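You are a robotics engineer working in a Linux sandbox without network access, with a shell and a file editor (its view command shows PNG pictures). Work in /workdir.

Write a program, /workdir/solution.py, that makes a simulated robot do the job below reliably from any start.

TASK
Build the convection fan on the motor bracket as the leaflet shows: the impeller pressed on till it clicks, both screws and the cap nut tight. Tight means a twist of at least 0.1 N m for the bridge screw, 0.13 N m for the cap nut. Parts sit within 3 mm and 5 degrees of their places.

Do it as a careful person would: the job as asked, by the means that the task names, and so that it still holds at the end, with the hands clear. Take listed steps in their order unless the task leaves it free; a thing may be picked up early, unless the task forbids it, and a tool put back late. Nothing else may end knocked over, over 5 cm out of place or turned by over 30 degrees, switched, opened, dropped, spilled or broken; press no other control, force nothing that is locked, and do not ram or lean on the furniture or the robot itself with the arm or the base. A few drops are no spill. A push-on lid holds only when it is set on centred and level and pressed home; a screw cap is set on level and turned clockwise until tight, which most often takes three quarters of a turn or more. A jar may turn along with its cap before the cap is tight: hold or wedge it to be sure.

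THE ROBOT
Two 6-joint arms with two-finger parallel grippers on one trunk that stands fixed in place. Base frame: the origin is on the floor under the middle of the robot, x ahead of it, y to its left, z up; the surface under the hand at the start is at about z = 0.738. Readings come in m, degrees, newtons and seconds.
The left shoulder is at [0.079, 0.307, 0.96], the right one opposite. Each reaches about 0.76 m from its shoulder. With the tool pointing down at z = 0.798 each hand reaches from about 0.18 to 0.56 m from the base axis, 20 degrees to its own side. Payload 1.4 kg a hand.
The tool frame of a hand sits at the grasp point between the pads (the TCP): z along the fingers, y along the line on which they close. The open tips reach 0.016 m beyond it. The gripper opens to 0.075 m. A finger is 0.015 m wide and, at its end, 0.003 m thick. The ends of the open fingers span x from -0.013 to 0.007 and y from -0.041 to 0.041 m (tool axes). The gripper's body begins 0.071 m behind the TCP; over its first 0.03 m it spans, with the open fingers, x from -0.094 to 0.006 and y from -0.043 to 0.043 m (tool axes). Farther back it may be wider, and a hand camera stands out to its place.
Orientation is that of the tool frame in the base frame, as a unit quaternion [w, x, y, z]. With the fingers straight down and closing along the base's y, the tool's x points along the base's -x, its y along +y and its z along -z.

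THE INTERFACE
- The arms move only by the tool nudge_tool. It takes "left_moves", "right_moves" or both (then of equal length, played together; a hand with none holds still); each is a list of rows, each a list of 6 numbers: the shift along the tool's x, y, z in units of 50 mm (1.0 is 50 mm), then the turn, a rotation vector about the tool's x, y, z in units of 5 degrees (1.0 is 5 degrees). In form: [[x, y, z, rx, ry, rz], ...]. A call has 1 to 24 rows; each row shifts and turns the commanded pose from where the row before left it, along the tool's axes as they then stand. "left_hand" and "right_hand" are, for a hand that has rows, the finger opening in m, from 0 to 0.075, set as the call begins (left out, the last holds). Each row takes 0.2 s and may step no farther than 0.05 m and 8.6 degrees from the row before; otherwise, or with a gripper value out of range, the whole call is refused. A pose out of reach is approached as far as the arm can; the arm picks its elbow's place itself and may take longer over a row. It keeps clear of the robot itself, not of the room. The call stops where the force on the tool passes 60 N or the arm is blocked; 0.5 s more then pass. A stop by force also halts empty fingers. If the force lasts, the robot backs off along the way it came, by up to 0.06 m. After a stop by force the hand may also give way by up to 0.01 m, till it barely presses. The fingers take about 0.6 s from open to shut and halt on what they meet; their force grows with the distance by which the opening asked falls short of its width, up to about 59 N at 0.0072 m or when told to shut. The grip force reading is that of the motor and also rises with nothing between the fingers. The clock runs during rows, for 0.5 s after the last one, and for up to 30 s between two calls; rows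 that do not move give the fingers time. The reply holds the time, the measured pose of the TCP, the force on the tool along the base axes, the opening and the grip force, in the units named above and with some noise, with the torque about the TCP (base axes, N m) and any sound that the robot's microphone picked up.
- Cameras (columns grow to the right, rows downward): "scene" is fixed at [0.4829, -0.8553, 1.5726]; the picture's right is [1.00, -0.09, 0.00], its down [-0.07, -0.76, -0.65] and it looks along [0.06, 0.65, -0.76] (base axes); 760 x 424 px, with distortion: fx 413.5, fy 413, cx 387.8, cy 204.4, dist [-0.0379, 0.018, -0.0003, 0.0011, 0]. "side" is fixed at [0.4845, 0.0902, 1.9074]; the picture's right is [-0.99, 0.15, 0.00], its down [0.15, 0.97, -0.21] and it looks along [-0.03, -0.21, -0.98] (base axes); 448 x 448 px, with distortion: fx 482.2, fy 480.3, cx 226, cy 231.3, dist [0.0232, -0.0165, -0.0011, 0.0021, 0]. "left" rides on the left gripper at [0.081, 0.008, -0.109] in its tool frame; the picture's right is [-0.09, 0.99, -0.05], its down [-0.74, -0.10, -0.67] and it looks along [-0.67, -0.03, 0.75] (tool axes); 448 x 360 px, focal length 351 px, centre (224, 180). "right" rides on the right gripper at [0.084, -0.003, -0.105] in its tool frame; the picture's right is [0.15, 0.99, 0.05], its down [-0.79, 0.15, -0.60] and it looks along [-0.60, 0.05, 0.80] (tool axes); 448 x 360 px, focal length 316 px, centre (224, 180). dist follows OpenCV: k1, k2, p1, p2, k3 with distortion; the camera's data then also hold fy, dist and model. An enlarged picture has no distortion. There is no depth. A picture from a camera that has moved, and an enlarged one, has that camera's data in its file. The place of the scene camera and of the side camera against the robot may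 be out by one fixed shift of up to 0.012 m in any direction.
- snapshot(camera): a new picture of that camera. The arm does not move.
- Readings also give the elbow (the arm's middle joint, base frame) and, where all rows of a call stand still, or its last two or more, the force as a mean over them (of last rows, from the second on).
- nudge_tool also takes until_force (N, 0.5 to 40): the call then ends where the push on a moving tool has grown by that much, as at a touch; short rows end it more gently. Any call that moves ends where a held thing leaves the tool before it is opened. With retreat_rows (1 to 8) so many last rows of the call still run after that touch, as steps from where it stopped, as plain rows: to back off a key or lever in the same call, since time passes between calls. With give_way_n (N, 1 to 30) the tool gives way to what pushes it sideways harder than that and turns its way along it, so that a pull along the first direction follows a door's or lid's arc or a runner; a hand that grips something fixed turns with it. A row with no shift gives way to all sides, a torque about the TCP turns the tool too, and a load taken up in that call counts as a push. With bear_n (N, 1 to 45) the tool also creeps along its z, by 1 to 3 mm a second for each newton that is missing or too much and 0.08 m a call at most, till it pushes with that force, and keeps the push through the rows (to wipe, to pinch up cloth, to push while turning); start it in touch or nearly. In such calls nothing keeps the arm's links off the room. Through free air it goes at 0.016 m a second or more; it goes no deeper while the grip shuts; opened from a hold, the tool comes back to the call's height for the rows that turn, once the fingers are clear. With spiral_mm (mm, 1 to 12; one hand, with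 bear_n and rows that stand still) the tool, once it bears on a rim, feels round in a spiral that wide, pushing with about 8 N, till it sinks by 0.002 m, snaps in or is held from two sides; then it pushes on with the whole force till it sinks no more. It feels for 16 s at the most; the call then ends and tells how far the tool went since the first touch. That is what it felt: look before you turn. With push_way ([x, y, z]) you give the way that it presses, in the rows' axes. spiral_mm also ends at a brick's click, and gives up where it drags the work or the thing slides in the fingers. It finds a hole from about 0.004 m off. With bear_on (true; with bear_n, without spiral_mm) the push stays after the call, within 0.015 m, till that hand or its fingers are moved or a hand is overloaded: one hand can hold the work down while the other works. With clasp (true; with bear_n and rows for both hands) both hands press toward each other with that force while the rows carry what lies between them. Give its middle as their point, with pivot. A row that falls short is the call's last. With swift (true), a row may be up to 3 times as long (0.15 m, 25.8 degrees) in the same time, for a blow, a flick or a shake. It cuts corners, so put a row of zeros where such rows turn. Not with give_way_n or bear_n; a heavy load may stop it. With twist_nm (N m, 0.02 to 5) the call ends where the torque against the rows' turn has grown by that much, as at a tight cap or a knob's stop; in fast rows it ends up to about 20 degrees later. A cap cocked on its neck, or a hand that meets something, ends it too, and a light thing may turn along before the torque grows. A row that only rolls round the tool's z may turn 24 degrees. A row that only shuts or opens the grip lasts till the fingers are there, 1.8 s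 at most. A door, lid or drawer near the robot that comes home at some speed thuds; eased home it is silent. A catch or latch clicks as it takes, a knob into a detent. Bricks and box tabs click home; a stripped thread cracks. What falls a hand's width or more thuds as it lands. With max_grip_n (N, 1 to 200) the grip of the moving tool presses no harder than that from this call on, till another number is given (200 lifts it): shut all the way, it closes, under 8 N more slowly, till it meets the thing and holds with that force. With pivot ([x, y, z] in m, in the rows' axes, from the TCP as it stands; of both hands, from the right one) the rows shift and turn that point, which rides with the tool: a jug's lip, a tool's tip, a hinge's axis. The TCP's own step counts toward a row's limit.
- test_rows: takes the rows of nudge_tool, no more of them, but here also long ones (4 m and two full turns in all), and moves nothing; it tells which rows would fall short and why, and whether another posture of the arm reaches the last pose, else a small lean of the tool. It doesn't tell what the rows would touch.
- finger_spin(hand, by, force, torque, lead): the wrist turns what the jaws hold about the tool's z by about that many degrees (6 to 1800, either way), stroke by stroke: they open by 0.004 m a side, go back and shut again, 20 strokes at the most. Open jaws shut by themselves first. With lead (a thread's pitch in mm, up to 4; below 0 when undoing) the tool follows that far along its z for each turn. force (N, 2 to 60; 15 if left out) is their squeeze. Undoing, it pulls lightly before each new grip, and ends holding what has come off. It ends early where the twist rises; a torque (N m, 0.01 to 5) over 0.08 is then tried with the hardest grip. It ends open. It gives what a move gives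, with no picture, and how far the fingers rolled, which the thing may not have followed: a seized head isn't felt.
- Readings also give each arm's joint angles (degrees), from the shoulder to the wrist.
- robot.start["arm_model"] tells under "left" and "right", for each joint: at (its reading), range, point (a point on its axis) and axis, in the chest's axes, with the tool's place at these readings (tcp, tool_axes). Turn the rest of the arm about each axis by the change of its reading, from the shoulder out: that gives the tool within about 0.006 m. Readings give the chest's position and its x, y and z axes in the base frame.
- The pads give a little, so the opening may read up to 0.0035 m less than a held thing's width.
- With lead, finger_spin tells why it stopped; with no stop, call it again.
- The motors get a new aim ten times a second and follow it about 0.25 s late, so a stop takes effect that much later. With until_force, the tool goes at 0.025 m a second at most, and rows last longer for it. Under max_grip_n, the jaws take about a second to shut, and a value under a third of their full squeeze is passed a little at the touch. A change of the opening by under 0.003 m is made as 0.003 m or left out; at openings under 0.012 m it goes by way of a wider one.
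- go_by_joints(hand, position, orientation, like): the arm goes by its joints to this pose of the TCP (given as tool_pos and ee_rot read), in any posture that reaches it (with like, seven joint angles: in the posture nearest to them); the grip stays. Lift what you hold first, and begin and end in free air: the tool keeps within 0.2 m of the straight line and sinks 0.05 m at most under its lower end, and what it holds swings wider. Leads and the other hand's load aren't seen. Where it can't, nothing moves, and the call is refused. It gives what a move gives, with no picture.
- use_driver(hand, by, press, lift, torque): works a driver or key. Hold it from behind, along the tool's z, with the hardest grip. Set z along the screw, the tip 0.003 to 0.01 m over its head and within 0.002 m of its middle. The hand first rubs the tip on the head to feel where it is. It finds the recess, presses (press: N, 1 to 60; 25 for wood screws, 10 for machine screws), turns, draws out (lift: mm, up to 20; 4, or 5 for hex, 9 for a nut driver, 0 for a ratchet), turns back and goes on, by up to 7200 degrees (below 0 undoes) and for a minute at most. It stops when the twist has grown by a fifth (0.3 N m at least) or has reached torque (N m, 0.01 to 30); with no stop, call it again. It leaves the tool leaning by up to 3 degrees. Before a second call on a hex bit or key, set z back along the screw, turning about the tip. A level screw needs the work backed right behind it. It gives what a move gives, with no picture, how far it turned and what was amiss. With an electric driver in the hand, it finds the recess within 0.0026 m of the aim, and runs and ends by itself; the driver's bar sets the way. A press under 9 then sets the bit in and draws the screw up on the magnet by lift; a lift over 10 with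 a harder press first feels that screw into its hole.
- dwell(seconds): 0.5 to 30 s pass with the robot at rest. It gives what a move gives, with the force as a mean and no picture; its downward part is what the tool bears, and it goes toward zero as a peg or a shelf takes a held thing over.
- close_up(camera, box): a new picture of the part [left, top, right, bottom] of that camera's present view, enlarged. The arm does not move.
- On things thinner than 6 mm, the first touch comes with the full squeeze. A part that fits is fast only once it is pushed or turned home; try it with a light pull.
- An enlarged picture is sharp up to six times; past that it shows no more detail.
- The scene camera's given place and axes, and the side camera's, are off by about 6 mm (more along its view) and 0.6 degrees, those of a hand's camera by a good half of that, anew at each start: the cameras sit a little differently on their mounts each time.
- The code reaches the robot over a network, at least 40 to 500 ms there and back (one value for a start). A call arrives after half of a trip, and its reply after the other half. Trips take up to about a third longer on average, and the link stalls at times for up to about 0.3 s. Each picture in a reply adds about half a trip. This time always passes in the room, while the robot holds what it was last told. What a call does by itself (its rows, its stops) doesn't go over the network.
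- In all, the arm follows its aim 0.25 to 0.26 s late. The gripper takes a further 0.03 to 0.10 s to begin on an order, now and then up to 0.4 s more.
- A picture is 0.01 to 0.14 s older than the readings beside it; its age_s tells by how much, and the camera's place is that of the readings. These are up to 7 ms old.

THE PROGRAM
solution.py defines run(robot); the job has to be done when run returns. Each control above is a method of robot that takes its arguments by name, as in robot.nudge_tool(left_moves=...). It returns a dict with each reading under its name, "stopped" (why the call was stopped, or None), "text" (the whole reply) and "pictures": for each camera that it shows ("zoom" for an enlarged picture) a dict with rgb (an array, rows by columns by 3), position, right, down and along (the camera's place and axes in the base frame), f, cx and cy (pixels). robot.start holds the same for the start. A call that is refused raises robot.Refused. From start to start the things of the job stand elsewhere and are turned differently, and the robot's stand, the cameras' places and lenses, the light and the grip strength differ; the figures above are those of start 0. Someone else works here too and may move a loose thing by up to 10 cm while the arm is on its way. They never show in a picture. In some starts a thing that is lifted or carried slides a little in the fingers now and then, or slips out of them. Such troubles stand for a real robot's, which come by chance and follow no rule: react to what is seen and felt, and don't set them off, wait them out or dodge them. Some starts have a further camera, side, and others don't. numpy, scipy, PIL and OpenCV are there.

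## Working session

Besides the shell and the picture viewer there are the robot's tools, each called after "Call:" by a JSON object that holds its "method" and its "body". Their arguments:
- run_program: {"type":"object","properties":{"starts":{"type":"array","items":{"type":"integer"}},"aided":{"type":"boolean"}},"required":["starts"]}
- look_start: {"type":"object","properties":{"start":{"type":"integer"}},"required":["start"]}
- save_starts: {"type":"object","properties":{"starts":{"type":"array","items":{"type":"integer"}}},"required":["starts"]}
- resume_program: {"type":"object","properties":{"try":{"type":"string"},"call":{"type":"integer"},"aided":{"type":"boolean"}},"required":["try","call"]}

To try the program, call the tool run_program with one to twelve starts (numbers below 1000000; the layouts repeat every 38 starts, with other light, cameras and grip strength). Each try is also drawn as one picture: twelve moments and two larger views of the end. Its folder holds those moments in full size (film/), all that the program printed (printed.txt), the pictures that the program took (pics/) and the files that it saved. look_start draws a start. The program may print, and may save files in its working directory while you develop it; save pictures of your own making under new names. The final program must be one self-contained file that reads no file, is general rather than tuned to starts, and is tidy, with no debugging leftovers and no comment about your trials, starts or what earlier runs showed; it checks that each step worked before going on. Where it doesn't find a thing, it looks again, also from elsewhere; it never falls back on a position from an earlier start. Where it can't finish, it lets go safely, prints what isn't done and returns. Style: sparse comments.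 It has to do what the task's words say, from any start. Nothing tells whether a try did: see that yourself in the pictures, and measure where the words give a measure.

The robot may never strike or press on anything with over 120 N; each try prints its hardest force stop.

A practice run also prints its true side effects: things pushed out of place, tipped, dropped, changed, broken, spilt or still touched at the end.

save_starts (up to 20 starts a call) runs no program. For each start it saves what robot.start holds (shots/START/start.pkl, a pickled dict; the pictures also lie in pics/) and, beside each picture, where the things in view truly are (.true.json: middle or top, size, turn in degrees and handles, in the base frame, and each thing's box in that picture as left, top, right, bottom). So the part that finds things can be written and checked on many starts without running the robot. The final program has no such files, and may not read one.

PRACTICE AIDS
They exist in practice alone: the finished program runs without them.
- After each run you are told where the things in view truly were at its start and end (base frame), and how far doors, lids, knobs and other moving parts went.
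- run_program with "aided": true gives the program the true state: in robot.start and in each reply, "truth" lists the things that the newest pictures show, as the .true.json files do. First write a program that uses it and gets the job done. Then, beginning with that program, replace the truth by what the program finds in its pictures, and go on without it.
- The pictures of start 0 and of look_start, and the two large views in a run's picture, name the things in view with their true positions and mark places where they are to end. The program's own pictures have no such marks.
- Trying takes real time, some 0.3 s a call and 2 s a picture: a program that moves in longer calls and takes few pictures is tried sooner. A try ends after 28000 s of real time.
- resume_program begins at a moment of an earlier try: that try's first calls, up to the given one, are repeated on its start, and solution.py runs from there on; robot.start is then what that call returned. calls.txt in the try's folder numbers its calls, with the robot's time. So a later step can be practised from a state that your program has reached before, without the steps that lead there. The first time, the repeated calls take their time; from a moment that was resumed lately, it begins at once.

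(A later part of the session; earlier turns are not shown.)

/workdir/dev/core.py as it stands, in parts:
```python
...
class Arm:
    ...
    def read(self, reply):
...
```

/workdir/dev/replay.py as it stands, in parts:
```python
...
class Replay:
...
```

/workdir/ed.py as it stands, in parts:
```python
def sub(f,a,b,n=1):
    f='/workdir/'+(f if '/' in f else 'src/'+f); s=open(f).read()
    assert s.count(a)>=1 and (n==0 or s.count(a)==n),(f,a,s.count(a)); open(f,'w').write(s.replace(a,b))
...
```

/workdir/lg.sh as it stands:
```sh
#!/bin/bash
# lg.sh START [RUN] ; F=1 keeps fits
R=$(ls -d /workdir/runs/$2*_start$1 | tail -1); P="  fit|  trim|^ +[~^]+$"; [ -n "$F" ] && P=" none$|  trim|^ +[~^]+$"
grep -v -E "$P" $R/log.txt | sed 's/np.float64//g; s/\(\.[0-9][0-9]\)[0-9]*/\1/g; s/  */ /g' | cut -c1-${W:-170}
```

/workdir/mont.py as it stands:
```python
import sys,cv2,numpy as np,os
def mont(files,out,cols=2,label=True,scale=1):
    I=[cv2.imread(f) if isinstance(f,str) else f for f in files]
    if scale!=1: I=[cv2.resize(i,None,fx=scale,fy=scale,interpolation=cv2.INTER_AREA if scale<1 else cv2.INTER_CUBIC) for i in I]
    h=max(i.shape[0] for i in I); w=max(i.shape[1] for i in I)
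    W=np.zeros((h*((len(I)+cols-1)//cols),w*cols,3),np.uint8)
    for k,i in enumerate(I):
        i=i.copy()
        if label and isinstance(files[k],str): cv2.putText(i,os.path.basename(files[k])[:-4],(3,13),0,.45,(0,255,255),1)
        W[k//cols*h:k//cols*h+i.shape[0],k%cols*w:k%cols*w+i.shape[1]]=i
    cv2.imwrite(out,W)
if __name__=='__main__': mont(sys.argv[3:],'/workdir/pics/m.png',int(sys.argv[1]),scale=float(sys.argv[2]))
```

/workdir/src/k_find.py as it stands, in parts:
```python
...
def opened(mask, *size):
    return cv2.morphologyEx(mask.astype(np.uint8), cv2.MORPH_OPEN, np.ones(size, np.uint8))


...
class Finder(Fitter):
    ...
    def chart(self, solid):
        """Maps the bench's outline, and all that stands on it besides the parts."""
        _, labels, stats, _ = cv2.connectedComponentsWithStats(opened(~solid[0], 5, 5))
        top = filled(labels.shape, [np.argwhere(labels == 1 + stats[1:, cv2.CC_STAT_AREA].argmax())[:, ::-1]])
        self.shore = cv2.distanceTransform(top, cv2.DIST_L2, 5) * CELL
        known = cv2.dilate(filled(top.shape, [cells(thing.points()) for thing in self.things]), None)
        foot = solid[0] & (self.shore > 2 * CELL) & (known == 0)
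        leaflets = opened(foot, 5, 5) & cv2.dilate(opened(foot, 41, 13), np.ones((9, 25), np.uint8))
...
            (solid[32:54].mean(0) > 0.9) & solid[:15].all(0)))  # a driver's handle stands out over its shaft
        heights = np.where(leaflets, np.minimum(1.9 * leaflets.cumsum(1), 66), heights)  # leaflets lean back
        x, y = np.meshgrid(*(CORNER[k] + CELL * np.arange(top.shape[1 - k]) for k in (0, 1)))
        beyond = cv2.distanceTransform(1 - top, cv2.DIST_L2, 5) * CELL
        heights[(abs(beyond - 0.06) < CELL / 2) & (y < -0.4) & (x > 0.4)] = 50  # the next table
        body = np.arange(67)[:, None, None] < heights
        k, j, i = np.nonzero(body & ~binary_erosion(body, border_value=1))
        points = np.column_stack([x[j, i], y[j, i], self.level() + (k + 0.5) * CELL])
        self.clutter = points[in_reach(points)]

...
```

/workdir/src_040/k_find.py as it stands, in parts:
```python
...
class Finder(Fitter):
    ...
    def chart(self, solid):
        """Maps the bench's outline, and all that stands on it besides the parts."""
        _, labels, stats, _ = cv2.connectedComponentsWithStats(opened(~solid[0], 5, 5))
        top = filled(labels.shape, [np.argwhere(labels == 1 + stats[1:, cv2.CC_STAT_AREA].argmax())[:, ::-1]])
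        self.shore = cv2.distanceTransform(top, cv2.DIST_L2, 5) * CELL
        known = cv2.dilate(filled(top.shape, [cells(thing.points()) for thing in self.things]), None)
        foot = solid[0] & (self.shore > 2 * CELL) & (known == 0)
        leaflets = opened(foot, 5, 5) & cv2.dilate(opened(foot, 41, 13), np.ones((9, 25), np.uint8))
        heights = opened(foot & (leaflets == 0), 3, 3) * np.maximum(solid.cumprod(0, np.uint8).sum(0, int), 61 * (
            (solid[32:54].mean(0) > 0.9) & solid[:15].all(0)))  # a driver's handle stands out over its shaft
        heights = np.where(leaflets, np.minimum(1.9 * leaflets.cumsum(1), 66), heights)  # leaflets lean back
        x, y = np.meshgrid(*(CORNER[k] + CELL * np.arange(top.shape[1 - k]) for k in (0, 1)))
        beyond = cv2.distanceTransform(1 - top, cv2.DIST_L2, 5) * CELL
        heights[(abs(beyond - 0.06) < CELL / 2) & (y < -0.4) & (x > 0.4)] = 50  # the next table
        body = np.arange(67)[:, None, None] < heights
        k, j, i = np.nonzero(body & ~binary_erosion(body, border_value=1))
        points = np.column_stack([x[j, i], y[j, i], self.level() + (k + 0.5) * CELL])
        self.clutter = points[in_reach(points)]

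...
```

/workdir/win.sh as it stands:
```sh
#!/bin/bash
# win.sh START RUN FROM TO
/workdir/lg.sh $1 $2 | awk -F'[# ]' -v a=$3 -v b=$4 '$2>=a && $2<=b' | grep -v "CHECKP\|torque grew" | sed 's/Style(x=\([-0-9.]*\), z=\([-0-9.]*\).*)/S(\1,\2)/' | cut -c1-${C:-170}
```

View /workdir/pics/m.png

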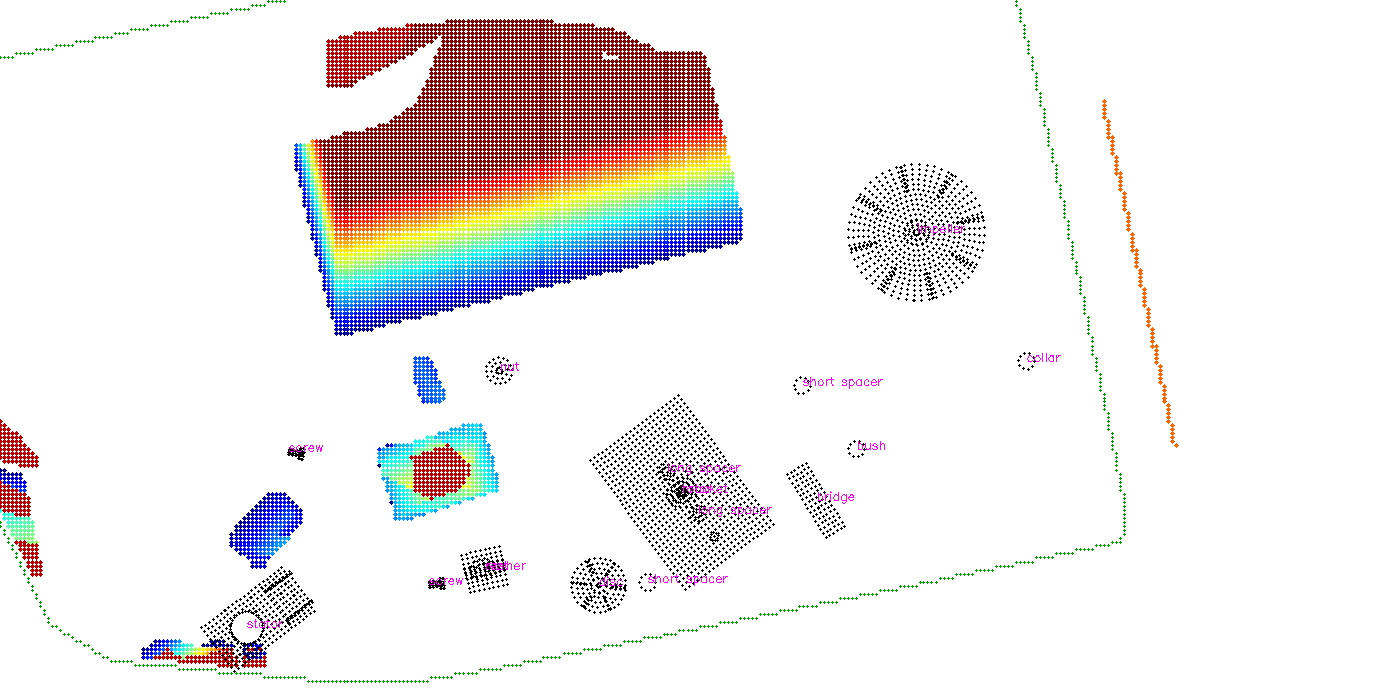

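```bash
cd /workdir && python3 - <<'E'
exec(open('/workdir/ed.py').read())
f='k_find.py'
sub(f,"""        heights = opened(foot & (leaflets == 0), 3, 3) * np.maximum(solid.cumprod(0, np.uint8).sum(0, int), 61 * (
""","""        blobs = cv2.connectedComponents(opened(foot & (leaflets == 0), 3, 3))[1]
        blocks = np.isin(blobs, blobs[(blobs > 0) & (self.shore > 0.03)])  # slivers along the edge are unseen bench
        heights = blocks * np.maximum(solid.cumprod(0, np.uint8).sum(0, int), 61 * (
""")
E
grep -n "blobs" src/k_find.py; ./win.sh 38 040 440 830 | grep -v "cand\|confirm\|stroke\|regrip" | cut -c1-210 | head -90
```

```text
310:        blobs = cv2.connectedComponents(opened(foot & (leaflets == 0), 3, 3))[1]
311:        blocks = np.isin(blobs, blobs[(blobs > 0) & (self.shore > 0.03)])  # slivers along the edge are unseen bench
#445 touch [2.99 0.49 0.28] [-0.1, -0.9, 1.5]
#446 touch [ 2.45 0.59 -0.13] [-1.4, -1.0, 1.6]
#447 touch [ 2.35 0.37 -0.43] [-0.2, -0.9, 3.3]
#456 peck screw [-1.85 -1.64 -3.59] [-0.9, -2.2, 0.4] T(-25,-1,60 y-78 t2)
#457 slid 0.0 [-0.42 -1.66 1.66] [-1.0, 2.6, 4.2] T(-25,0,59 y-78 t1)
#470 unseen T(-14,1,60 y-117 t76)
#470 TROUBLE the screw is not where it should be [([387, 203, 742], 126.0, 76), ([415, -102, 806], -117.0, 76)]
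#472 SEARCH screw [array([ 0.41, -0.09, 0.8 ])] False [([387, 203, 742], 126.0, 76), ([415, -102, 806], -117.0, 76)]
#514 FOUND screw [ 434.01 -144.82 803.59] 0.2 bridge [([387, 203, 742], 126.0, 76), ([415, -102, 806], -117.0, 76)]
#520 PLAN screw 1.87
#520 PICK screw [ 430.11 -138.18 801.52] right tilt -25.0 room 10.00 cost 0.70 S(0,13.8) q [ 6.95 49.14 -9.
#523 shifted screw False
#528 pick miss [ 1.07 -0.78 0.2 ]
#529 width 0.0 45.4 [([387, 203, 742], 126.0, 76), ([415, -102, 806], -117.0, 76)]
#530 TROUBLE the grip on the screw missed []
#532 PLAN screw 2.65
#532 PICK screw [ 432.34 -136.17 801.53] right tilt 24.0 room 10.00 cost 1.04 S(0,13.8) q [ 17.93 40.82 -4.
#535 shifted screw False
#535 TROUBLE the screw has moved []
#536 PLAN screw 3.74
#536 halfway screw 8 1.74 1.74
#536 PICK screw [ 437.24 -133.22 801.46] right tilt -18.0 room 10.00 cost 2.42 S(0,13.8) q [ 11.36 54.97 -2
#539 shifted screw False
#539 TROUBLE the screw has moved []
#540 PLAN screw 2.40
#540 PICK screw [ 438.89 -131.19 801.46] right tilt 32.0 room 10.00 cost 1.24 S(0,13.8) q [ 14.98 43.67 -7.
#546 TROUBLE the screw cannot be made out between the fingers []
#548 PLAN screw 3.91
#548 halfway screw 6 1.91 1.91
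#548 PICK screw [ 438.98 -131.2 801.45] right tilt -25.0 room 10.00 cost 2.73 S(0,13.8) q [ 7.29 50.29 -11.
#558 pick miss [ 1.05 -0.51 0.92]
#559 width 0.0 44.7 [([387, 203, 742], 126.0, 76), ([414, -102, 806], -115.0, 76)]
#560 TROUBLE the grip on the screw missed []
#562 PLAN screw 4.38
#562 halfway screw 6 2.05 2.38
#562 PICK screw [ 439.04 -131.29 801.44] right tilt 0.0 room 10.00 cost 0.51 S(0,13.8) q [16.68 41.59 -3.97
#564 shifted screw False
#564 TROUBLE the screw has moved []
#565 PLAN screw inf
#565 halfway screw 10 2.35 inf
#565 PICK screw [ 438.18 -145.42 801.43] right tilt 45.0 room 5.0 cost 0.75 S(0,13.8) q [ 18.36 21.93 39.59
#568 TROUBLE the screw is not where it should be [([387, 203, 742], 126.0, 76), ([414, -101, 806], -117.0, 76)]
#569 SEARCH screw [array([ 0.44, -0.14, 0.8 ])] False [([387, 203, 742], 126.0, 76), ([414, -101, 806], -117.0, 76)]
#609 FOUND screw [ 450.72 -147.46 803.48] 0.2 bridge [([387, 203, 742], 126.0, 76), ([414, -101, 806], -117.0, 76)]
#663 PLAN screw 1.54
#663 PICK screw [384.5 194.15 737.13] left tilt -32.0 room 10.00 cost 1.00 S(0,13.8) q [ 5.86 48.77 15.27 3
#673 pick miss [0.55 1.71 3.02]
#674 width 9.4 59.3 [([386, 202, 742], 126.0, 76), ([414, -101, 806], -117.0, 76)]
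#675 MOUNT screw left short 0.0 q [-46.86 37.89 10.24 1.64 1.27 -2.17]
#678 shifted bridge True
#681 touch [-0.28 -0.6 -0.74] [0.2, -0.3, 1.5]
#682 touch [ 0.89 -2.48 -0.88] [-0.3, 1.0, 2.5]
#688 peck screw [-0.23 1.1 -5.34] [0.5, -0.2, 0.6] T(-28,1,59 y-34 t2)
#689 slid 0.0 [-1.48 -2.62 -1.41] [-0.4, 1.1, 3.9] T(-25,0,57 y-36 t0)
#695 seated True [-25.87 -0.38 57.17] [-0.54 0.23] T(-25,0,56 y-38 t1)
#695 STEADY left ((-0.06), -0.04) [45.84 40. 90. ] 0.71 [-65.91 51.63 3.36 14.17 -33.74 35.21]
#700 steady [-67.64 -44.89 9.4 ] [1.3, -0.1, 4.3] [([421, -115, 767], -64.0, 0)]
#700 TIGHTEN right 137.29 57.29
#800 REPLY nudge_tool stopped in row 3 (right hand): the force on the tool passed its limit at 60 N (the readings are from after the stop); the commanded pose is now the 
#802 TROUBLE the right arm was stopped: stopped in row 3 (right hand): the force on the tool passed its limit at 60 N (the readings are from after the stop); the commande
#809 STEADY left ((-0.06), -0.04) [45.84 40. 90. ] 0.71 [-65.75 51.51 3.58 14.12 -33.81 35.23]
#814 steady [-67.07 -44.97 9.44] [1.5, 1.3, 4.7] [([421, -115, 767], -64.0, 0)]
#814 TIGHTEN right 121.39 73.39
#818 shifted screw False
```

```bash
cd /workdir && ./win.sh 38 040 830 1280 | grep -v "cand\|confirm\|stroke\|regrip" | cut -c1-210 | head -40; F=1 ./win.sh 38 040 456 520 | grep -v "0\.[0-2][0-9] [01]\.[0-9]* [0-9]* " | cut -c1-150 | head -60; ls runs/040_start38 | grep -E "^f0(4[5-7]|51|60)" | tr '\n' ' '
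```

```text
#866 shifted screw False
#866 tight True True [-25.75 0.42 50.17] T(-25,0,51 y154 t0)
#869 SEARCH screw [array([ 0.44, -0.14, 0.8 ])] True [([410, -92, 797], 154.0, 0), ([418, -44, 749], 36.0, 76)]
#1186 TROUBLE the screw is not to be found []
#1187 SEARCH screw [array([ 0.44, -0.14, 0.8 ])] True [([410, -92, 797], 154.0, 0), ([418, -44, 749], 36.0, 76)]
#1266 FOUND screw [409.98 -93.33 805.86] -1.0 bridge [([410, -92, 797], 154.0, 0), ([418, -44, 749], 36.0, 76)]
#1269 PLAN screw inf
#1269 TROUBLE the screw cannot be taken where it lies []
#1270 PLAN screw inf
#1270 TROUBLE the screw cannot be taken where it lies []
#1271 PLAN screw inf
#1271 TROUBLE the screw cannot be taken where it lies []
#1272 PLAN screw inf
#1272 TROUBLE the screw cannot be taken where it lies []
#1273 PLAN screw inf
#1273 TROUBLE the screw cannot be taken where it lies []
#1274 PLAN screw inf
#1274 TROUBLE the screw cannot be taken where it lies []
#1274 GAVE UP the screw cannot be taken where it lies Traceback (most recent call last):
#1276 AUDIT long sp 26,2,7 t0; short s -25,-0,42 t0; long sp -26,-1,7 t0; short s 26,-1,42 t0; rotor 0,0,7 t0; stator -0,0,23 t0; bush 0,0,43 t0; bridge 1,-0,55 t0; disc 
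#1276 real 2916.27 cpu 267.12 MB 257
#456 peck screw [-1.85 -1.64 -3.59] [-0.9, -2.2, 0.4] T(-25,-1,60 y-78 t2)
#457 slid 0.0 [-0.42 -1.66 1.66] [-1.0, 2.6, 4.2] T(-25,0,59 y-78 t1)
#462 fit right bracket score 0.83 n 121 share 0.41 strain 2.5 d [-0.47 -0.21 0.46] [-0.15 0.11 0.09]
#462 fit right stator score 0.45 n 223 share 0.51 strain 12.4 d [0.2 0.14 0.3 ] [-0.11 0.36 0.01]
#462 fit right rotor score 0.61 n 57 share 0.37 strain 2.4 d [-0.04 -0.04 -0.15] [-0.22 -0.1 0.02]
#462 fit right bridge score 0.63 n 136 share 0.80 strain 27.3 d [ 0.38 -0.09 0.75] [-0.2 0.01 -0.13]
#462 fit right screw score 0.25 n 48 share 1.00 strain 5.8 d [-0.25 -1.12 1.43] [ 0.23 -0.06 0. ]
#463 fit right screw score 0.14 n 138 share 1.00 strain 0.1 d [ 0.04 0.14 -0.08] [-0.05 0.01 -0. ]
#463 fit right screw score 0.15 n 140 share 1.00 strain 0.5 d [ 0.16 -0.24 5.18] [ 0.2 0.12 -0.01]
#466 fit right bracket score 0.88 n 167 share 0.42 strain 1.0 d [-0.35 0.83 0.09] [0.1 0.09 0.02]
#466 fit right stator score 0.48 n 378 share 0.74 strain 9.2 d [-0.01 0.05 0.41] [-0.09 0.24 -0.01]
#466 fit right rotor score 0.57 n 78 share 0.41 strain 10.6 d [-0.1 -0.06 0.41] [0.27 0.12 0.07]
#466 fit right bridge score 0.79 n 166 share 0.86 strain 12.2 d [0.01 0.11 0.49] [ 0.42 0.08 -0.26]
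#466 fit right screw score 0.28 n 49 share 0.89 strain 10.2 d [ 0.78 -0.04 5.53] [ 0.03 0.32 -0. ]
#467 fit right screw score 0.20 n 145 share 0.86 strain 0.6 d [ 0.04 0.37 -0.3 ] [-0.09 0.03 -0. ]
#467 fit right screw score 0.19 n 149 share 0.87 strain 2.4 d [0.24 0.83 5.12] [-0.54 0.25 0.01]
#469 fit right bracket score 0.72 n 89 share 0.23 strain 1.5 d [ 0.34 0.47 -0.27] [-0.09 -0.03 0. ]
#469 fit right bracket score 0.71 n 89 share 0.23 strain 1.7 d [ 0.47 0.81 -0.69] [-0.16 -0. 0. ]
#469 fit right stator score 0.54 n 96 share 0.17 strain 5.8 d [ 0.02 -0.45 0.59] [0.11 0.03 0.02]
#469 fit right rotor score 0.69 n 81 share 0.41 strain 3.5 d [ 0.05 0.06 -0.12] [0.09 0.15 0.04]
#469 fit right bridge score 0.68 n 135 share 0.70 strain 6.1 d [-0. -0.23 -0.05] [ 0.11 -0.24 -0.07]
#469 fit right screw score 0.25 n 48 share 0.87 strain 15.9 d [ 1.54 -0.42 4.75] [ 0.09 0.42 -0. ]
#470 fit right screw score 0.14 n 147 share 0.80 strain 2.5 d [ 0.51 -0.39 -1.64] [0.13 0.14 0. ]
#470 unseen T(-14,1,60 y-117 t76)
#470 TROUBLE the screw is not where it should be [([387, 203, 742], 126.0, 76), ([415, -102, 806], -117.0, 76)]
#472 fit right bracket score 0.68 n 405 share 0.45 strain 2.2 d [ 0.51 -0.96 -0.59] [ 0.03 0.07 -0.23]
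#472 fit right bracket score 0.67 n 404 share 0.45 strain 0.6 d [ 0.52 -0.89 -0.68] [ 0.03 0.1 -0.24]
#472 fit right bracket score 0.75 n 89 share 0.23 strain 1.6 d [-0.04 0.05 -0.05] [0.01 0.04 0.06]
#472 fit right stator score 0.65 n 96 share 0.17 strain 2.2 d [ 0.02 -0.06 0.1 ] [ 0.04 -0.05 -0.05]
#472 fit right rotor score 0.67 n 80 share 0.41 strain 0.4 d [ 0.03 0.1 -0.13] [0. 0. 0.01]
#472 fit right bridge score 0.69 n 144 share 0.75 strain 2.0 d [ 0.01 -0.08 0.01] [-0.01 -0.19 -0.03]
#472 SEARCH screw [array([ 0.41, -0.09, 0.8 ])] False [([387, 203, 742], 126.0, 76), ([415, -102, 806], -117.0, 76)]
#474 fit right bracket score 0.87 n 128 share 0.44 strain 2.9 d [-0.26 1.52 0.29] [ 0.1 -0.07 0.19]
#474 fit right stator score 0.57 n 255 share 0.80 strain 11.5 d [0.18 0.12 0.03] [-0.1 0.26 -0.04]
#474 fit right bridge score 0.88 n 110 share 0.85 strain 1.1 d [-0.03 0.08 0.03] [ 0.04 -0.09 -0.05]
#474 cand screw [ 562.78 -345.39 737.09] 0.86
#475 fit right screw score 0.15 n 163 share 1.00 strain 12.5 d [ 8.05 -0.55 3.65] [-0.17 0.74 27.39]
#475 fit right screw score 0.01 n 116 share 0.76 strain 2.1 d [-2.09 0.33 -3.55] [-0.01 -0.03 0. ]
#475 cand screw [ 525.09 -358.1 737.09] 0.73
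#476 fit right screw score 0.08 n 123 share 1.00 strain 3.4 d [15.35 -6.16 4.8 ] [ 0.38 -0.08 148.42]
#476 fit right screw score 0.06 n 148 share 0.95 strain 3.5 d [4.03 1.66 1.55] [ 0.04 -0.04 -0. ]
#476 cand screw [ 553.41 -330.81 737.09] 0.73
#477 fit right screw score 0.34 n 46 share 0.40 strain 17.8 d [ 4.56 -10.52 -1.98] [ 0.02 0.17 127.96]
#477 confirm right screw [ 545.67 -334.23 735.11] 0.34 0.40 46 1.00 0.88
#477 fit right screw score 0.24 n 124 share 0.78 strain 10.8 d [-7.1 -3.51 -0.89] [ 0.16 -0.69 -0.01]
#480 fit right bridge score 0.86 n 146 share 0.86 strain 2.3 d [-0.07 1.06 0.32] [-0.11 0.07 0.15]
#480 cand screw [ 340.41 -181.93 737.09] 0.81
#481 fit right screw score 0.24 n 237 share 1.00 strain 1.6 d [ 9.93 10.82 1.01] [ -0.18 -0.12 -103.78]
#481 fit right screw score 0.28 n 195 share 1.00 strain 1.2 d [-0.99 -1.54 1.81] [0. 0.49 0.01]
#481 cand screw [ 342.11 -109.73 737.09] 0.8
#482 fit right screw score 0.38 n 96 share 0.41 strain 8.1 d [7.11 6.48 3.7 ] [ 0.09 -0.02 -124.99]
#482 confirm right screw [336.92 -96.15 740.79] 0.38 0.41 96 1.00 0.00
#482 fit right screw score 0.29 n 191 share 1.00 strain 0.8 d [1.06 1.43 0.98] [-0.04 -0.43 0.01]
#482 cand screw [ 339.55 -121.57 737.09] 0.6
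#483 fit right screw score 0.20 n 237 share 1.00 strain 4.2 d [12.42 -4.07 2.63] [ 0.22 0.05 159.74]
#483 fit right screw score 0.20 n 194 share 1.00 strain 0.8 d [-1.39 -1.75 0.28] [0.01 0.01 0. ]
#486 fit scene bracket score 0.77 n 188 share 0.60 strain 0.5 d [ 0.03 -0.02 -0.03] [-0.02 -0.01 0.01]
#486 fit scene stator score 0.54 n 253 share 0.75 strain 2.9 d [0.02 0.04 0.07] [0.01 0.03 0.01]
#486 fit scene bridge score 0.93 n 132 share 0.92 strain 8.7 d [0.07 0.11 0.12] [-0.02 0.08 -0.03]
#486 cand screw [697.88 -22.35 737.09] 0.93
f0450.jpg f0462.jpg f0463.jpg f0466.jpg f0467.jpg f0469.jpg f0470.jpg f0472.jpg f0474.jpg f0475.jpg f0476.jpg f0477.jpg f0512.jpg f0513.jpg f0514.jpg f0518.jpg f0600.jpg f0601.jpg f0602.jpg f0603.jpg f0604.jpg f0607.jpg f0608.jpg f0609.jpg 
```

```bash
cd /workdir && ./win.sh 38 040 500 520 | cut -c1-150; ./win.sh 38 040 869 1266 | grep -E "confirm \w+ screw \[ ?4[012][0-9.]* -[345][0-9]" | cut -c1-150; cd runs/040_start38; python3 ../../mont.py 4 0.8 f0450.jpg f0462.jpg f0463.jpg f0467.jpg f0470.jpg f0512.jpg f0513.jpg f0514.jpg f0518.jpg f0609.jpg f1266.jpg f0866.jpg; ls pics/m.png 2>/dev/null
```

```text
#500 confirm left screw [449.03 -81.49 744.73] 0.22 0.78 137 1.00 1.00
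#500 confirm left screw [440.06 -82.28 758.37] 0.18 1.00 125 1.00 1.00
#501 confirm left screw [456.01 -95.37 744.07] 0.20 0.84 157 1.00 1.00
#501 confirm left screw [ 450.63 -106.87 758.65] 0.15 0.97 123 1.00 1.00
#502 confirm left screw [ 469.82 -115.26 743.14] 0.17 1.00 170 1.00 1.00
#502 confirm left screw [ 456.15 -120.1 758.08] 0.13 0.87 114 1.00 1.00
#503 confirm left screw [ 470.4 -162.28 744.87] 0.76 0.06 10 0.90 1.00
#503 confirm left screw [ 470.65 -165.75 759.03] 0.14 0.32 42 1.00 0.89
#506 confirm left screw [ 420.74 -112.05 780.8 ] 0.54 0.57 93 0.67 2.62
#507 confirm left screw [ 419.44 -116.79 780.77] 0.79 0.17 28 0.54 2.80
#508 confirm left screw [ 438.34 -151.12 781.51] 0.46 0.57 94 0.40 1.25
#509 confirm left screw [ 420.94 -116.18 778.61] 0.61 0.38 61 0.62 3.05
#513 confirm left screw [413.04 -95.11 800.03] 0.73 0.98 157 1.00 0.39
#513 confirm left screw [ 416.86 -107.98 816.3 ] 0.38 0.97 129 0.85 0.66
#514 confirm left screw [ 430.36 -137.68 801.14] 0.42 1.00 174 0.60 0.00
#514 confirm left screw [ 424.13 -113.9 814.09] 0.50 0.22 29 0.65 1.00
#514 FOUND screw [ 434.01 -144.82 803.59] 0.2 bridge [([387, 203, 742], 126.0, 76), ([415, -102, 806], -117.0, 76)]
#520 PLAN screw 1.87
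#520 PICK screw [ 430.11 -138.18 801.52] right tilt -25.0 room 10.00 cost 0.70 S(0,13.8) q [ 6.95 49.14 -9.
#895 confirm right screw [421.85 -52.04 741.91] 0.68 0.94 153 1.00 1.00
#895 confirm right screw [414.92 -40.31 756.99] 0.36 1.00 134 1.00 0.86
#929 confirm right screw [422.67 -46.79 743.84] 0.32 1.00 178 1.00 0.93
#929 confirm right screw [418.26 -41.65 758.09] 0.33 1.00 126 1.00 0.95
#931 confirm right screw [421.92 -53.98 759.1 ] 0.16 1.00 127 1.00 1.00
#1214 confirm right screw [420.31 -50.7 741.7 ] 0.63 0.72 112 1.00 1.00
#1214 confirm right screw [420.08 -45.25 758.1 ] 0.30 0.87 119 1.00 1.00
#1216 confirm right screw [421.89 -48.7 760.7 ] 0.33 0.83 106 1.00 1.00
#1253 confirm right screw [421.58 -51.37 741.82] 0.55 0.83 147 1.00 1.00
#1253 confirm right screw [415.58 -42.57 756.18] 0.35 0.78 108 1.00 0.98
```

View /workdir/pics/m.png

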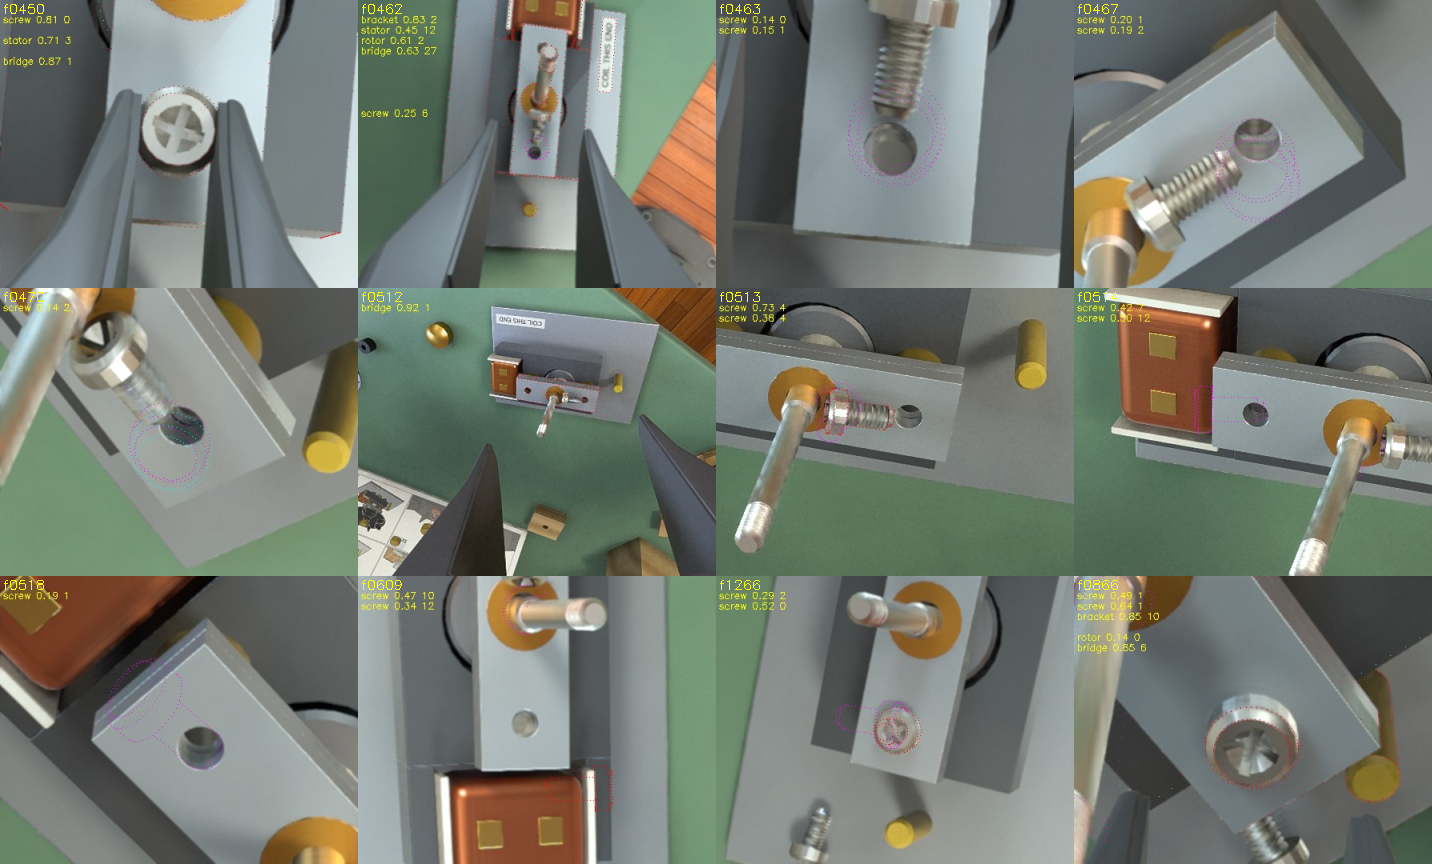

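```bash
cd /workdir && cat src/b_shapes.py; cat > /tmp/t23.py <<'E'
exec(open('/workdir/dev/replay.py').read())
R=Replay('040_start38')
for n in range(455,463):
    _,nm,k,r=R.C[n]; print(n,nm,{a:(len(b) if isinstance(b,list) else b) for a,b in k.items()},r['right_tool_pos'],r['right_grip_width'],r['right_contact_force'],[l for l in r['text'].split('\n') if 'heard' in l])
for n in range(794,803):
    _,nm,k,r=R.C[n]; print(n,nm,{a:(len(b) if isinstance(b,list) else b) for a,b in k.items()},r['right_tool_pos'],r['right_grip_width'],r['right_contact_force'])
E
python3 /tmp/t23.py
```

```text
# ---------------------------------------------------------------- shapes

def spread(length, gap, least, most):
    n = int(np.clip(length / gap, least, most))
    return (np.arange(n) + 0.5) / max(n, 1)


class Lines:
    """Straight edges that hide nothing."""
    solid, tone = False, None

    def __init__(self, pairs):
        self.pairs = np.array(pairs, float) * MM

    def edges(self, eye, gap):
        points, ways = [], []
        for a, b in self.pairs:
            length = norm(b - a)
            share = spread(length, gap, 0, 24)[:, None]
            points.append(a + share * (b - a))
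            ways.append(0 * share + (b - a) / length)
        return np.vstack(points), np.vstack(ways)


class Hull:
    """A convex solid round some corners."""
    solid = True

    def __init__(self, corners):
        self.corners = np.array(corners, float) * MM
        self.planes = np.unique(ConvexHull(self.corners).equations.round(9), axis=0)

    def distance(self, points):
        return (self.planes[:, :3] @ points.T + self.planes[:, 3:]).max(0)

    def hides(self, eye, points, margin):
        rate = (points - eye) @ self.planes[:, :3].T + 1e-15
        t = (margin - self.planes[:, 3] - self.planes[:, :3] @ eye) / rate
        return np.where(rate < 0, t, 0).max(1) < np.where(rate > 0, t, 1).min(1).clip(max=1)


class Box(Hull, Lines):
    def __init__(self, xs, ys, zs, tone=None, turn=0.0):
        corners = np.array(list(itertools.product(xs, ys, zs)), float) @ rot(UP * turn).T
        Hull.__init__(self, corners)
        Lines.__init__(self, [corners[[i, i | bit]] for i in range(8) for bit in (1, 2, 4) if not i & bit])
        self.tone = tone

    def skin(self, gap):
        sides = self.corners[[4, 2, 1]] - self.corners[0]
        grid = np.array(list(itertools.product(*(np.linspace(0, 1, int(norm(s) / gap) + 2) for s in sides))))
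        return self.corners[0] + grid[((grid == 0) | (grid == 1)).any(1)] @ sides


class Round:
    """An upright cylinder, smooth or with flats; without height, a mere circle."""

    def __init__(self, radius, zs, tone=None, x=0.0, bore=0.0, flats=720):
        self.radius, self.bore, self.tone, self.facet = radius * MM, bore * MM, tone, 2 * np.pi / flats
        self.low, self.high = np.broadcast_to(zs, 2) * MM
        self.centre = np.array([x * MM, 0, 0])
        self.solid = self.high > self.low

    def circle(self, radius, z, gap):
        a = spread(2 * np.pi * radius, gap, 8, 56) * 2 * np.pi
        out, normal = (np.column_stack([np.cos(b), np.sin(b), 0 * b]) for b in (a, a - wrap(a, self.facet)))
        return self.centre + radius * out / (out * normal).sum(1)[:, None] + UP * z, normal[:, [1, 0, 2]] * [-1, 1, 0]

    def edges(self, eye, gap):
        parts = [self.circle(r, self.high, gap) for r in (self.radius, self.bore) if r]
        offset = eye - self.centre
        if self.solid and norm(offset[:2]) > self.radius:
            parts.append(self.circle(self.radius, self.low, gap))
            seen = (self.high - self.low) * norm(offset[:2]) / norm(offset)
            z = self.low + spread(seen, gap, 0, 20)[:, None] * (self.high - self.low)
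            for side in (1, -1):
                a = bearing(offset) + side * np.arccos(self.radius / norm(offset[:2]))
                parts.append((self.centre + self.radius * np.array([np.cos(a), np.sin(a), 0]) + z * UP, 0 * z + UP))
        return np.vstack([p[0] for p in parts]), np.vstack([p[1] for p in parts])

    def hides(self, eye, points, margin):
        ray, e = points - eye, (eye - self.centre)[:2]
        a, b = (ray[:, :2] ** 2).sum(1) + 1e-15, ray[:, :2] @ e
        half = np.sqrt(np.maximum(b * b - a * (e @ e - (self.radius + margin) ** 2), 0))
        ends = np.sort((np.array([[self.low - margin], [self.high + margin]]) - eye[2]) / (ray[:, 2] + 1e-15), 0)
        enter, leave = np.maximum((-b - half) / a, ends[0]).clip(0), np.minimum((-b + half) / a, ends[1]).clip(max=1)
        half = np.sqrt(np.maximum(b * b - a * (e @ e - self.bore ** 2), 0))
        return (enter < leave) & ((enter < (-b - half) / a) | (leave > (-b + half) / a))

    def skin(self, gap):
        rings = [(self.radius, z) for z in np.linspace(self.low, self.high, int((self.high - self.low) / gap) + 2)]
        rings += [(r, self.high) for r in np.arange(self.radius - gap, self.bore, -gap)]
        return np.vstack([self.circle(r, z, gap)[0] for r, z in rings])


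class Placed:
    """A shape at a pose."""

    def __init__(self, shape, T):
        self.shape, self.T, self.back, self.solid = shape, T, inv(T), shape.solid

    def edges(self, eye, gap):
        points, ways = self.shape.edges(apply(self.back, eye), gap)
        return apply(self.T, points), ways @ self.back[:3, :3]

    def hides(self, eye, points, margin):
        return self.shape.hides(apply(self.back, eye), apply(self.back, points), margin)


def path(*corners):
    return Lines(list(zip(corners, corners[1:])))


def patch(xs, ys, z):
    return path(*[(xs[i], ys[j], z) for i, j in ((0, 0), (0, 1), (1, 1), (1, 0), (0, 0))])


def vanes(count, radii, half, zs, tone):
    return [Box(radii, (-half, half), zs, tone, 2 * np.pi * k / count) for k in range(count)]


455 nudge_tool {'right_moves': 3} [0.4117, -0.0788, 0.8318] 0.0094 [0.4, -0.7, 0.1] []
456 nudge_tool {'right_moves': 6} [0.4094, -0.0813, 0.8233] 0.0094 [-0.9, -2.2, 0.4] []
457 nudge_tool {'right_moves': 4} [0.4109, -0.0815, 0.8222] 0.0094 [-1.0, 2.6, 4.2] []
458 nudge_tool {'right_moves': 2} [0.4108, -0.0811, 0.8227] 0.0094 [-1.0, 1.1, 3.4] []
459 nudge_tool {'right_moves': 3, 'right_hand': 0.018} [0.4108, -0.0809, 0.8232] 0.0185 [-0.5, 1.3, 0.3] []
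460 nudge_tool {'right_moves': 1, 'right_hand': 0.033} [0.411, -0.0812, 0.8233] 0.0334 [0.0, 1.0, -1.1] []
461 nudge_tool {'right_moves': 6} [0.4118, -0.0812, 0.8535] 0.0334 [-0.8, 1.5, -0.5] []Traceback (most recent call last):
  File "/tmp/t23.py", line 4, in <module>
    _,nm,k,r=R.C[n]; print(n,nm,{a:(len(b) if isinstance(b,list) else b) for a,b in k.items()},r['right_tool_pos'],r['right_grip_width'],r['right_contact_force'],[l for l in r['text'].split('\n') if 'heard' in l])
                                                                                               ~^^^^^^^^^^^^^^^^^^
KeyError: 'right_tool_pos'
```

```bash
cd /workdir && for r in 037 038 039 040; do for d in runs/${r}_start*; do awk '/MOUNT/{k=$3} / slid /&&k=="screw"{s=$0} /(seated|unseen)/&&s{print s " => " $2, $(NF-2), $NF; s=""}' $d/log.txt | sed 's/\(\.[0-9]\)[0-9]*/\1/g; s/  */ /g; s/^#[0-9]* slid//; s/ y-*[0-9]*//'; done; done | sort -t, -k5 | awk '{printf "%s\n", $0}' | cut -c1-100 | head -90
```

```text
 0.0 [ 1.3 -1.1 0.6] [-0.3, 1.2, 3.0] T? => seated 0.0 T?
 0.0 [-0.5 -1.4 -0.4] [0.4, 1.8, 3.4] T? => seated -0.2 T?
 0.0 [ 2.5 -0.5 -1.1] [0.6, -2.7, -0.7] T(-242,190,-4 t76) => seated T(-26,0,57 t0)
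 0.0 [-1.8 1.0 -5.6] [1.1, 0.2, 0.7] T(26,-46,55 t0) => seated T(26,-46,7 t0)
 0.0 [-0.6 0.3 0.7] [1.2, -3.8, 0.3] T(-26,-0,56 t0) => seated T(-26,-0,56 t0)
 0.0 [ 0.3 0.0 -0.4] [-1.2, 1.4, 2.6] T(25,0,56 t0) => seated T(25,0,56 t0)
 0.0 [-1.4 -2.6 -1.4] [-0.4, 1.1, 3.9] T(-25,0,57 t0) => seated T(-25,0,56 t1)
 0.0 [-0.0 0.5 -0.2] [-1.7, -0.5, 2.9] T(-27,0,57 t0) => seated T(-26,-0,57 t0)
 0.0 [ 0.7 0.0 -0.1] [-0.3, 2.3, 2.6] T(-26,-1,57 t0) => seated T(-26,-1,56 t0)
 0.0 [-0.4 -0.0 -1.1 ] [-3.5, 2.7, 3.3] T(-26,-1,57 t0) => seated T(-26,-1,57 t0)
 0.0 [ 2.1 1.5 -1.1] [-2.8, -1.2, 4.7] T(-26,1,57 t0) => seated T(-26,1,57 t0)
 0.0 [-1.0 -1.2 -0.2] [0.3, -1.1, -0.8] T(25,-0,57 t0) => seated T(25,-0,57 t0)
 0.0 [-0.1 1.1 -0.1] [-0.9, -1.6, 2.8] T(25,1,57 t0) => seated T(25,1,57 t0)
 0.0 [ 0.2 -0.5 0.2 ] [-2.7, -2.3, 4.4] T(26,-1,57 t0) => seated T(26,-1,57 t0)
 0.0 [ 0.3 0.3 -1.1] [-2.1, -1.1, 3.0] T(26,0,57 t0) => seated T(26,0,57 t0)
 0.0 [-0.1 -0.3 -0.3] [-4.2, 2.4, 5.6] T(26,-0,57 t0) => seated T(26,1,57 t0)
 0.0 [ 2.5 1.9 -0.2] [-0.3, -0.4, 3.0] T(26,0,57 t1) => seated T(25,-1,56 t0)
 0.0 [0.6 1.3 0.1] [-0.7, 1.3, 1.0] T(26,0,57 t1) => seated T(26,0,57 t0)
 0.0 [-0.3 0.2 0.4] [2.6, -0.8, 0.8] T(27,-0,57 t2) => seated T(26,0,56 t0)
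 0.0 [ 0.9 -0.3 -0.3] [-1.1, 3.4, 5.5] T(25,0,57 t2) => seated T(26,1,56 t0)
 0.0 [ 1.5 -0.6 -1. ] [-0.3, 1.2, 3.5] T(-26,-0,57 t4) => seated T(-26,-0,56 t0)
 0.0 [ 0.5 0.1 -0.7] [-3.4, -0.9, 5.1] T(-26,0,57 t5) => seated T(-26,0,56 t0)
 0.0 [-0.2 -1.1 -0.6] [-1.1, 1.6, 3.7] T(-26,-0,58 t0) => seated T(-26,-1,57 t0)
 0.0 [ 0.7 0.1 -0.5] [-0.6, -1.0, 4.0] T(25,-0,58 t0) => seated T(26,-1,57 t0)
 0.0 [-0.7 0.3 0.0] [2.7, 0.5, 4.3] T(-25,-1,58 t1) => seated T(-26,0,57 t0)
 0.0 [0.1 0.4 0.1] [1.3, -0.2, 4.2] T(-26,0,58 t1) => seated T(-26,0,57 t0)
 0.0 [ 2.2 0.8 -0.1] [-4.4, 2.1, 4.3] T(-26,1,58 t1) => seated T(-26,1,57 t0)
 0.0 [0.3 0.0 1.1] [0.0, -0.9, 0.8] T(25,1,58 t1) => seated T(25,1,57 t0)
 0.0 [-0.1 0.1 0.6] [-0.3, -0.4, 2.7] T(26,-0,58 t1) => seated T(26,-0,57 t0)
 0.0 [1.9 0.9 0.2] [-1.3, -3.5, 4.3] T(26,-1,58 t1) => seated T(26,-1,56 t0)
 0.0 [ 0.0 -0.8 0.9] [0.8, 4.8, 5.4] T(26,0,58 t1) => seated T(26,0,57 t0)
 0.0 [-1.3 0.4 -1.8] [1.2, 0.1, 4.3] T(26,0,58 t1) => seated T(26,0,57 t0)
 0.0 [0.5 1.4 0.9] [-0.8, 2.2, 0.6] T(25,-1,58 t1) => seated T(26,0,57 t0)
 0.0 [ 0.0 1.4 -0.8] [0.5, -2.9, 4.5] T(26,-0,58 t1) => seated T(27,0,57 t0)
 0.0 [ 0.3 -1.1 -0.2] [-2.2, 0.5, 3.7] T(26,1,58 t1) => seated T(27,0,57 t0)
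 0.0 [-0.5 -0.2 -1.0] [3.3, 3.7, 4.5] T(-24,0,58 t2) => seated T(-26,0,57 t0)
 0.0 [ 1.2 -0.0 -0.1] [-2.5, 0.5, 2.9] T(26,1,58 t2) => seated T(26,1,57 t0)
 0.0 [ 1.2 -1.4 0.9] [0.4, 0.4, 2.8] T(-24,1,58 t3) => seated T(-25,-1,57 t0)
 0.0 [2.0 0.3 0.5] [0.3, -0.2, 0.1] T(-26,-0,58 t3) => seated T(-26,-0,56 t0)
 0.0 [ 0.0 -0.2 -0.5] [-0.9, 1.6, 2.7] T(-26,-0,58 t3) => seated T(-26,-0,57 t0)
 0.0 [0.5 0.4 0.0] [-3.3, -1.7, 4.0] T(-26,1,58 t3) => seated T(-26,-1,57 t0)
 0.0 [ 0.0 0.4 -0.3] [-2.4, 2.9, 5.4] T(-26,1,58 t4) => seated T(-26,1,57 t0)
 0.0 [ 1.6 1.1 -0.1 ] [-0.2, -1.4, 4.5] T(26,-1,58 t4) => seated T(26,0,56 t0)
 0.0 [ 1.0 0.7 -0.2] [-0.4, -0.4, 1.2] T(-26,0,58 t5) => seated T(-26,0,57 t0)
 0.0 [-1.5 -0.2 0.4] [3.3, 0.5, 4.4] T(-25,0,58 t6) => seated T(-27,-0,57 t0)
 0.0 [ 1.7 -2.2 0.7] [-0.4, -0.4, 1.1] T(-25,1,59 t1) => seated T(-25,-0,57 t0)
 0.0 [2.3 1.6 1.0] [-5.6, -1.8, 4.8] T(-27,-1,59 t1) => seated T(-25,0,57 t0)
 0.0 [0.1 1.6 0.5] [-0.4, -4.6, 6.9] T(-25,-1,59 t1) => seated T(-26,-1,57 t0)
 0.0 [-0.2 -0.0 -0.3 ] [-1.1, -0.6, 3.1] T(-26,-1,59 t1) => seated T(-26,0,57 t0)
 0.0 [-1.9 -0.6 -0.6] [2.9, 2.2, 5.4] T(-25,-0,59 t1) => seated T(-26,0,57 t0)
 0.0 [-0.7 1.5 -0.4] [0.3, -0.6, 1.9] T(-28,1,59 t1) => seated T(-26,0,58 t20)
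 0.0 [ 0.5 0.5 -0.1 ] [-1.0, -2.7, 5.8] T(-24,1,59 t1) => seated T(-27,1,57 t0)
 0.0 [0.8 0.6 1.1] [-2.1, -1.5, 5.1] T(26,-0,59 t1) => seated T(26,-0,57 t0)
 0.0 [ 0.7 -0.7 -0.9] [-1.0, 0.7, 2.6] T(26,2,59 t1) => seated T(26,1,57 t0)
 0.0 [-0.4 -1.6 1.6] [-1.0, 2.6, 4.2] T(-25,0,59 t1) => unseen T(-14,1,60 t76)
 0.0 [1.3 1.7 1.4] [0.6, -0.6, 2.4] T(-25,2,59 t1) => unseen T(-19,-22,43 t180)
 0.0 [-2.3 -0.0 0.5] [4.8, 1.5, 6.2] T(-25,-2,59 t2) => seated T(-26,-0,57 t0)
 0.0 [ 0.0 -1.3 0.5] [1.6, 0.0, 3.8] T(-25,2,59 t2) => seated T(-26,0,57 t0)
 0.0 [-0.2 -0.3 1.4] [0.5, 0.2, 1.6] T(-27,1,59 t2) => seated T(-26,0,57 t0)
 0.0 [1.3 1.2 0.8] [0.3, -0.3, 1.7] T(26,-0,59 t2) => seated T(25,0,56 t0)
 0.0 [-1.3 -0.0 0.6 ] [0.9, 1.0, 3.8] T(25,1,59 t2) => seated T(26,-0,57 t0)
 0.0 [-1.4 1.2 0.5] [-0.8, -0.5, -0.4] T(-25,-1,59 t2) => unseen T(-29,2,59 t48)
 0.0 [1.5 2.2 1.2] [-1.1, -2.7, 4.7] T(-24,0,59 t3) => seated T(-26,0,57 t0)
 0.0 [ 1.7 -0.8 1.8 ] [-3.7, 3.2, 6.5] T(-26,-1,59 t32) => seated T(-27,-0,57 t23)
 0.0 [-0.1 0.0 1.0] [-2.6, -2.2, 5.1] T(26,1,59 t4) => seated T(25,0,57 t0)
 0.0 [-2.8 -0.0 0.4 ] [5.3, 0.6, 6.7] T(-25,2,59 t5) => seated T(-26,-0,57 t0)
 0.0 [-0.4 1.1 0.1] [-0.6, -0.7, 4.3] T(-24,1,59 t5) => seated T(-26,0,57 t0)
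 0.0 [-0.5 1.7 0.8] [-2.1, 1.1, 3.2] T(25,0,59 t5) => seated T(25,0,57 t0)
 0.0 [-1.3 -0.9 -0.1] [-2.4, 1.9, 5.3] T(26,-1,59 t5) => seated T(26,0,57 t0)
 0.0 [1.9 1.3 0.5] [-1.8, -3.1, 6.5] T(-27,-1,59 t6) => seated T(-26,0,57 t0)
 0.0 [ 0.3 -2.3 0.7] [-0.2, -0.7, 1.0] T(27,-1,59 t6) => unseen T(-27,1,51 t0)
 0.0 [-0.7 1.9 1.6] [-1.4, -1.3, 3.6] T(-25,1,60 t1) => seated T(-26,-0,57 t0)
 0.0 [ 1.0 -1.4 1.8] [-0.6, 0.3, 1.8] T(-26,-1,60 t1) => seated T(-26,0,57 t0)
 0.0 [-0.2 0.0 1.8] [-0.6, -1.3, 3.3] T(-26,0,60 t1) => seated T(-26,0,57 t0)
 0.0 [-0.6 -2.0 1.2] [1.0, 2.2, 3.9] T(24,0,60 t1) => seated T(25,-0,57 t0)
 0.0 [-2.7 0.3 0.4 ] [1.6, 0.8, 3.6] T(-25,-2,60 t1) => unseen T(-31,83,-4 t76)
 0.0 [-0.6 -3.4 1.2] [-0.6, 1.0, 3.1] T(24,-1,60 t2) => seated T(26,0,57 t0)
 0.0 [-1.5 0.1 0.2] [-1.1, 0.3, 0.8] T(27,-2,60 t2) => seated T(27,-2,58 t28)
 0.0 [-1.7 -1.4 1.8] [1.2, -0.4, 2.5] T(-26,2,60 t3) => seated T(-26,1,56 t0)
 0.0 [-2.9 1.9 1.7] [1.5, -0.2, 6.0] T(27,-1,60 t4) => seated T(26,-0,57 t0)
 3.0 [-0.3 -1.6 3.3] [-0.7, 1.0, -2.1] T(-25,-2,61 t1) => seated T(-27,-0,57 t0)
 3.0 [-0.5 -1.3 3.8] [0.5, 1.2, -0.8] T(24,-0,62 t0) => seated T(25,-0,57 t0)
 3.0 [-1.1 -0.3 3.0] [0.0, 0.1, 0.5] T(26,-1,62 t4) => seated T(26,1,57 t0)
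 0.0 [-2.0 3.1 0.3] [0.0, 0.8, 0.5] T(-27,-1,64 t4) => unseen T(-21,-1,59 t64)
```

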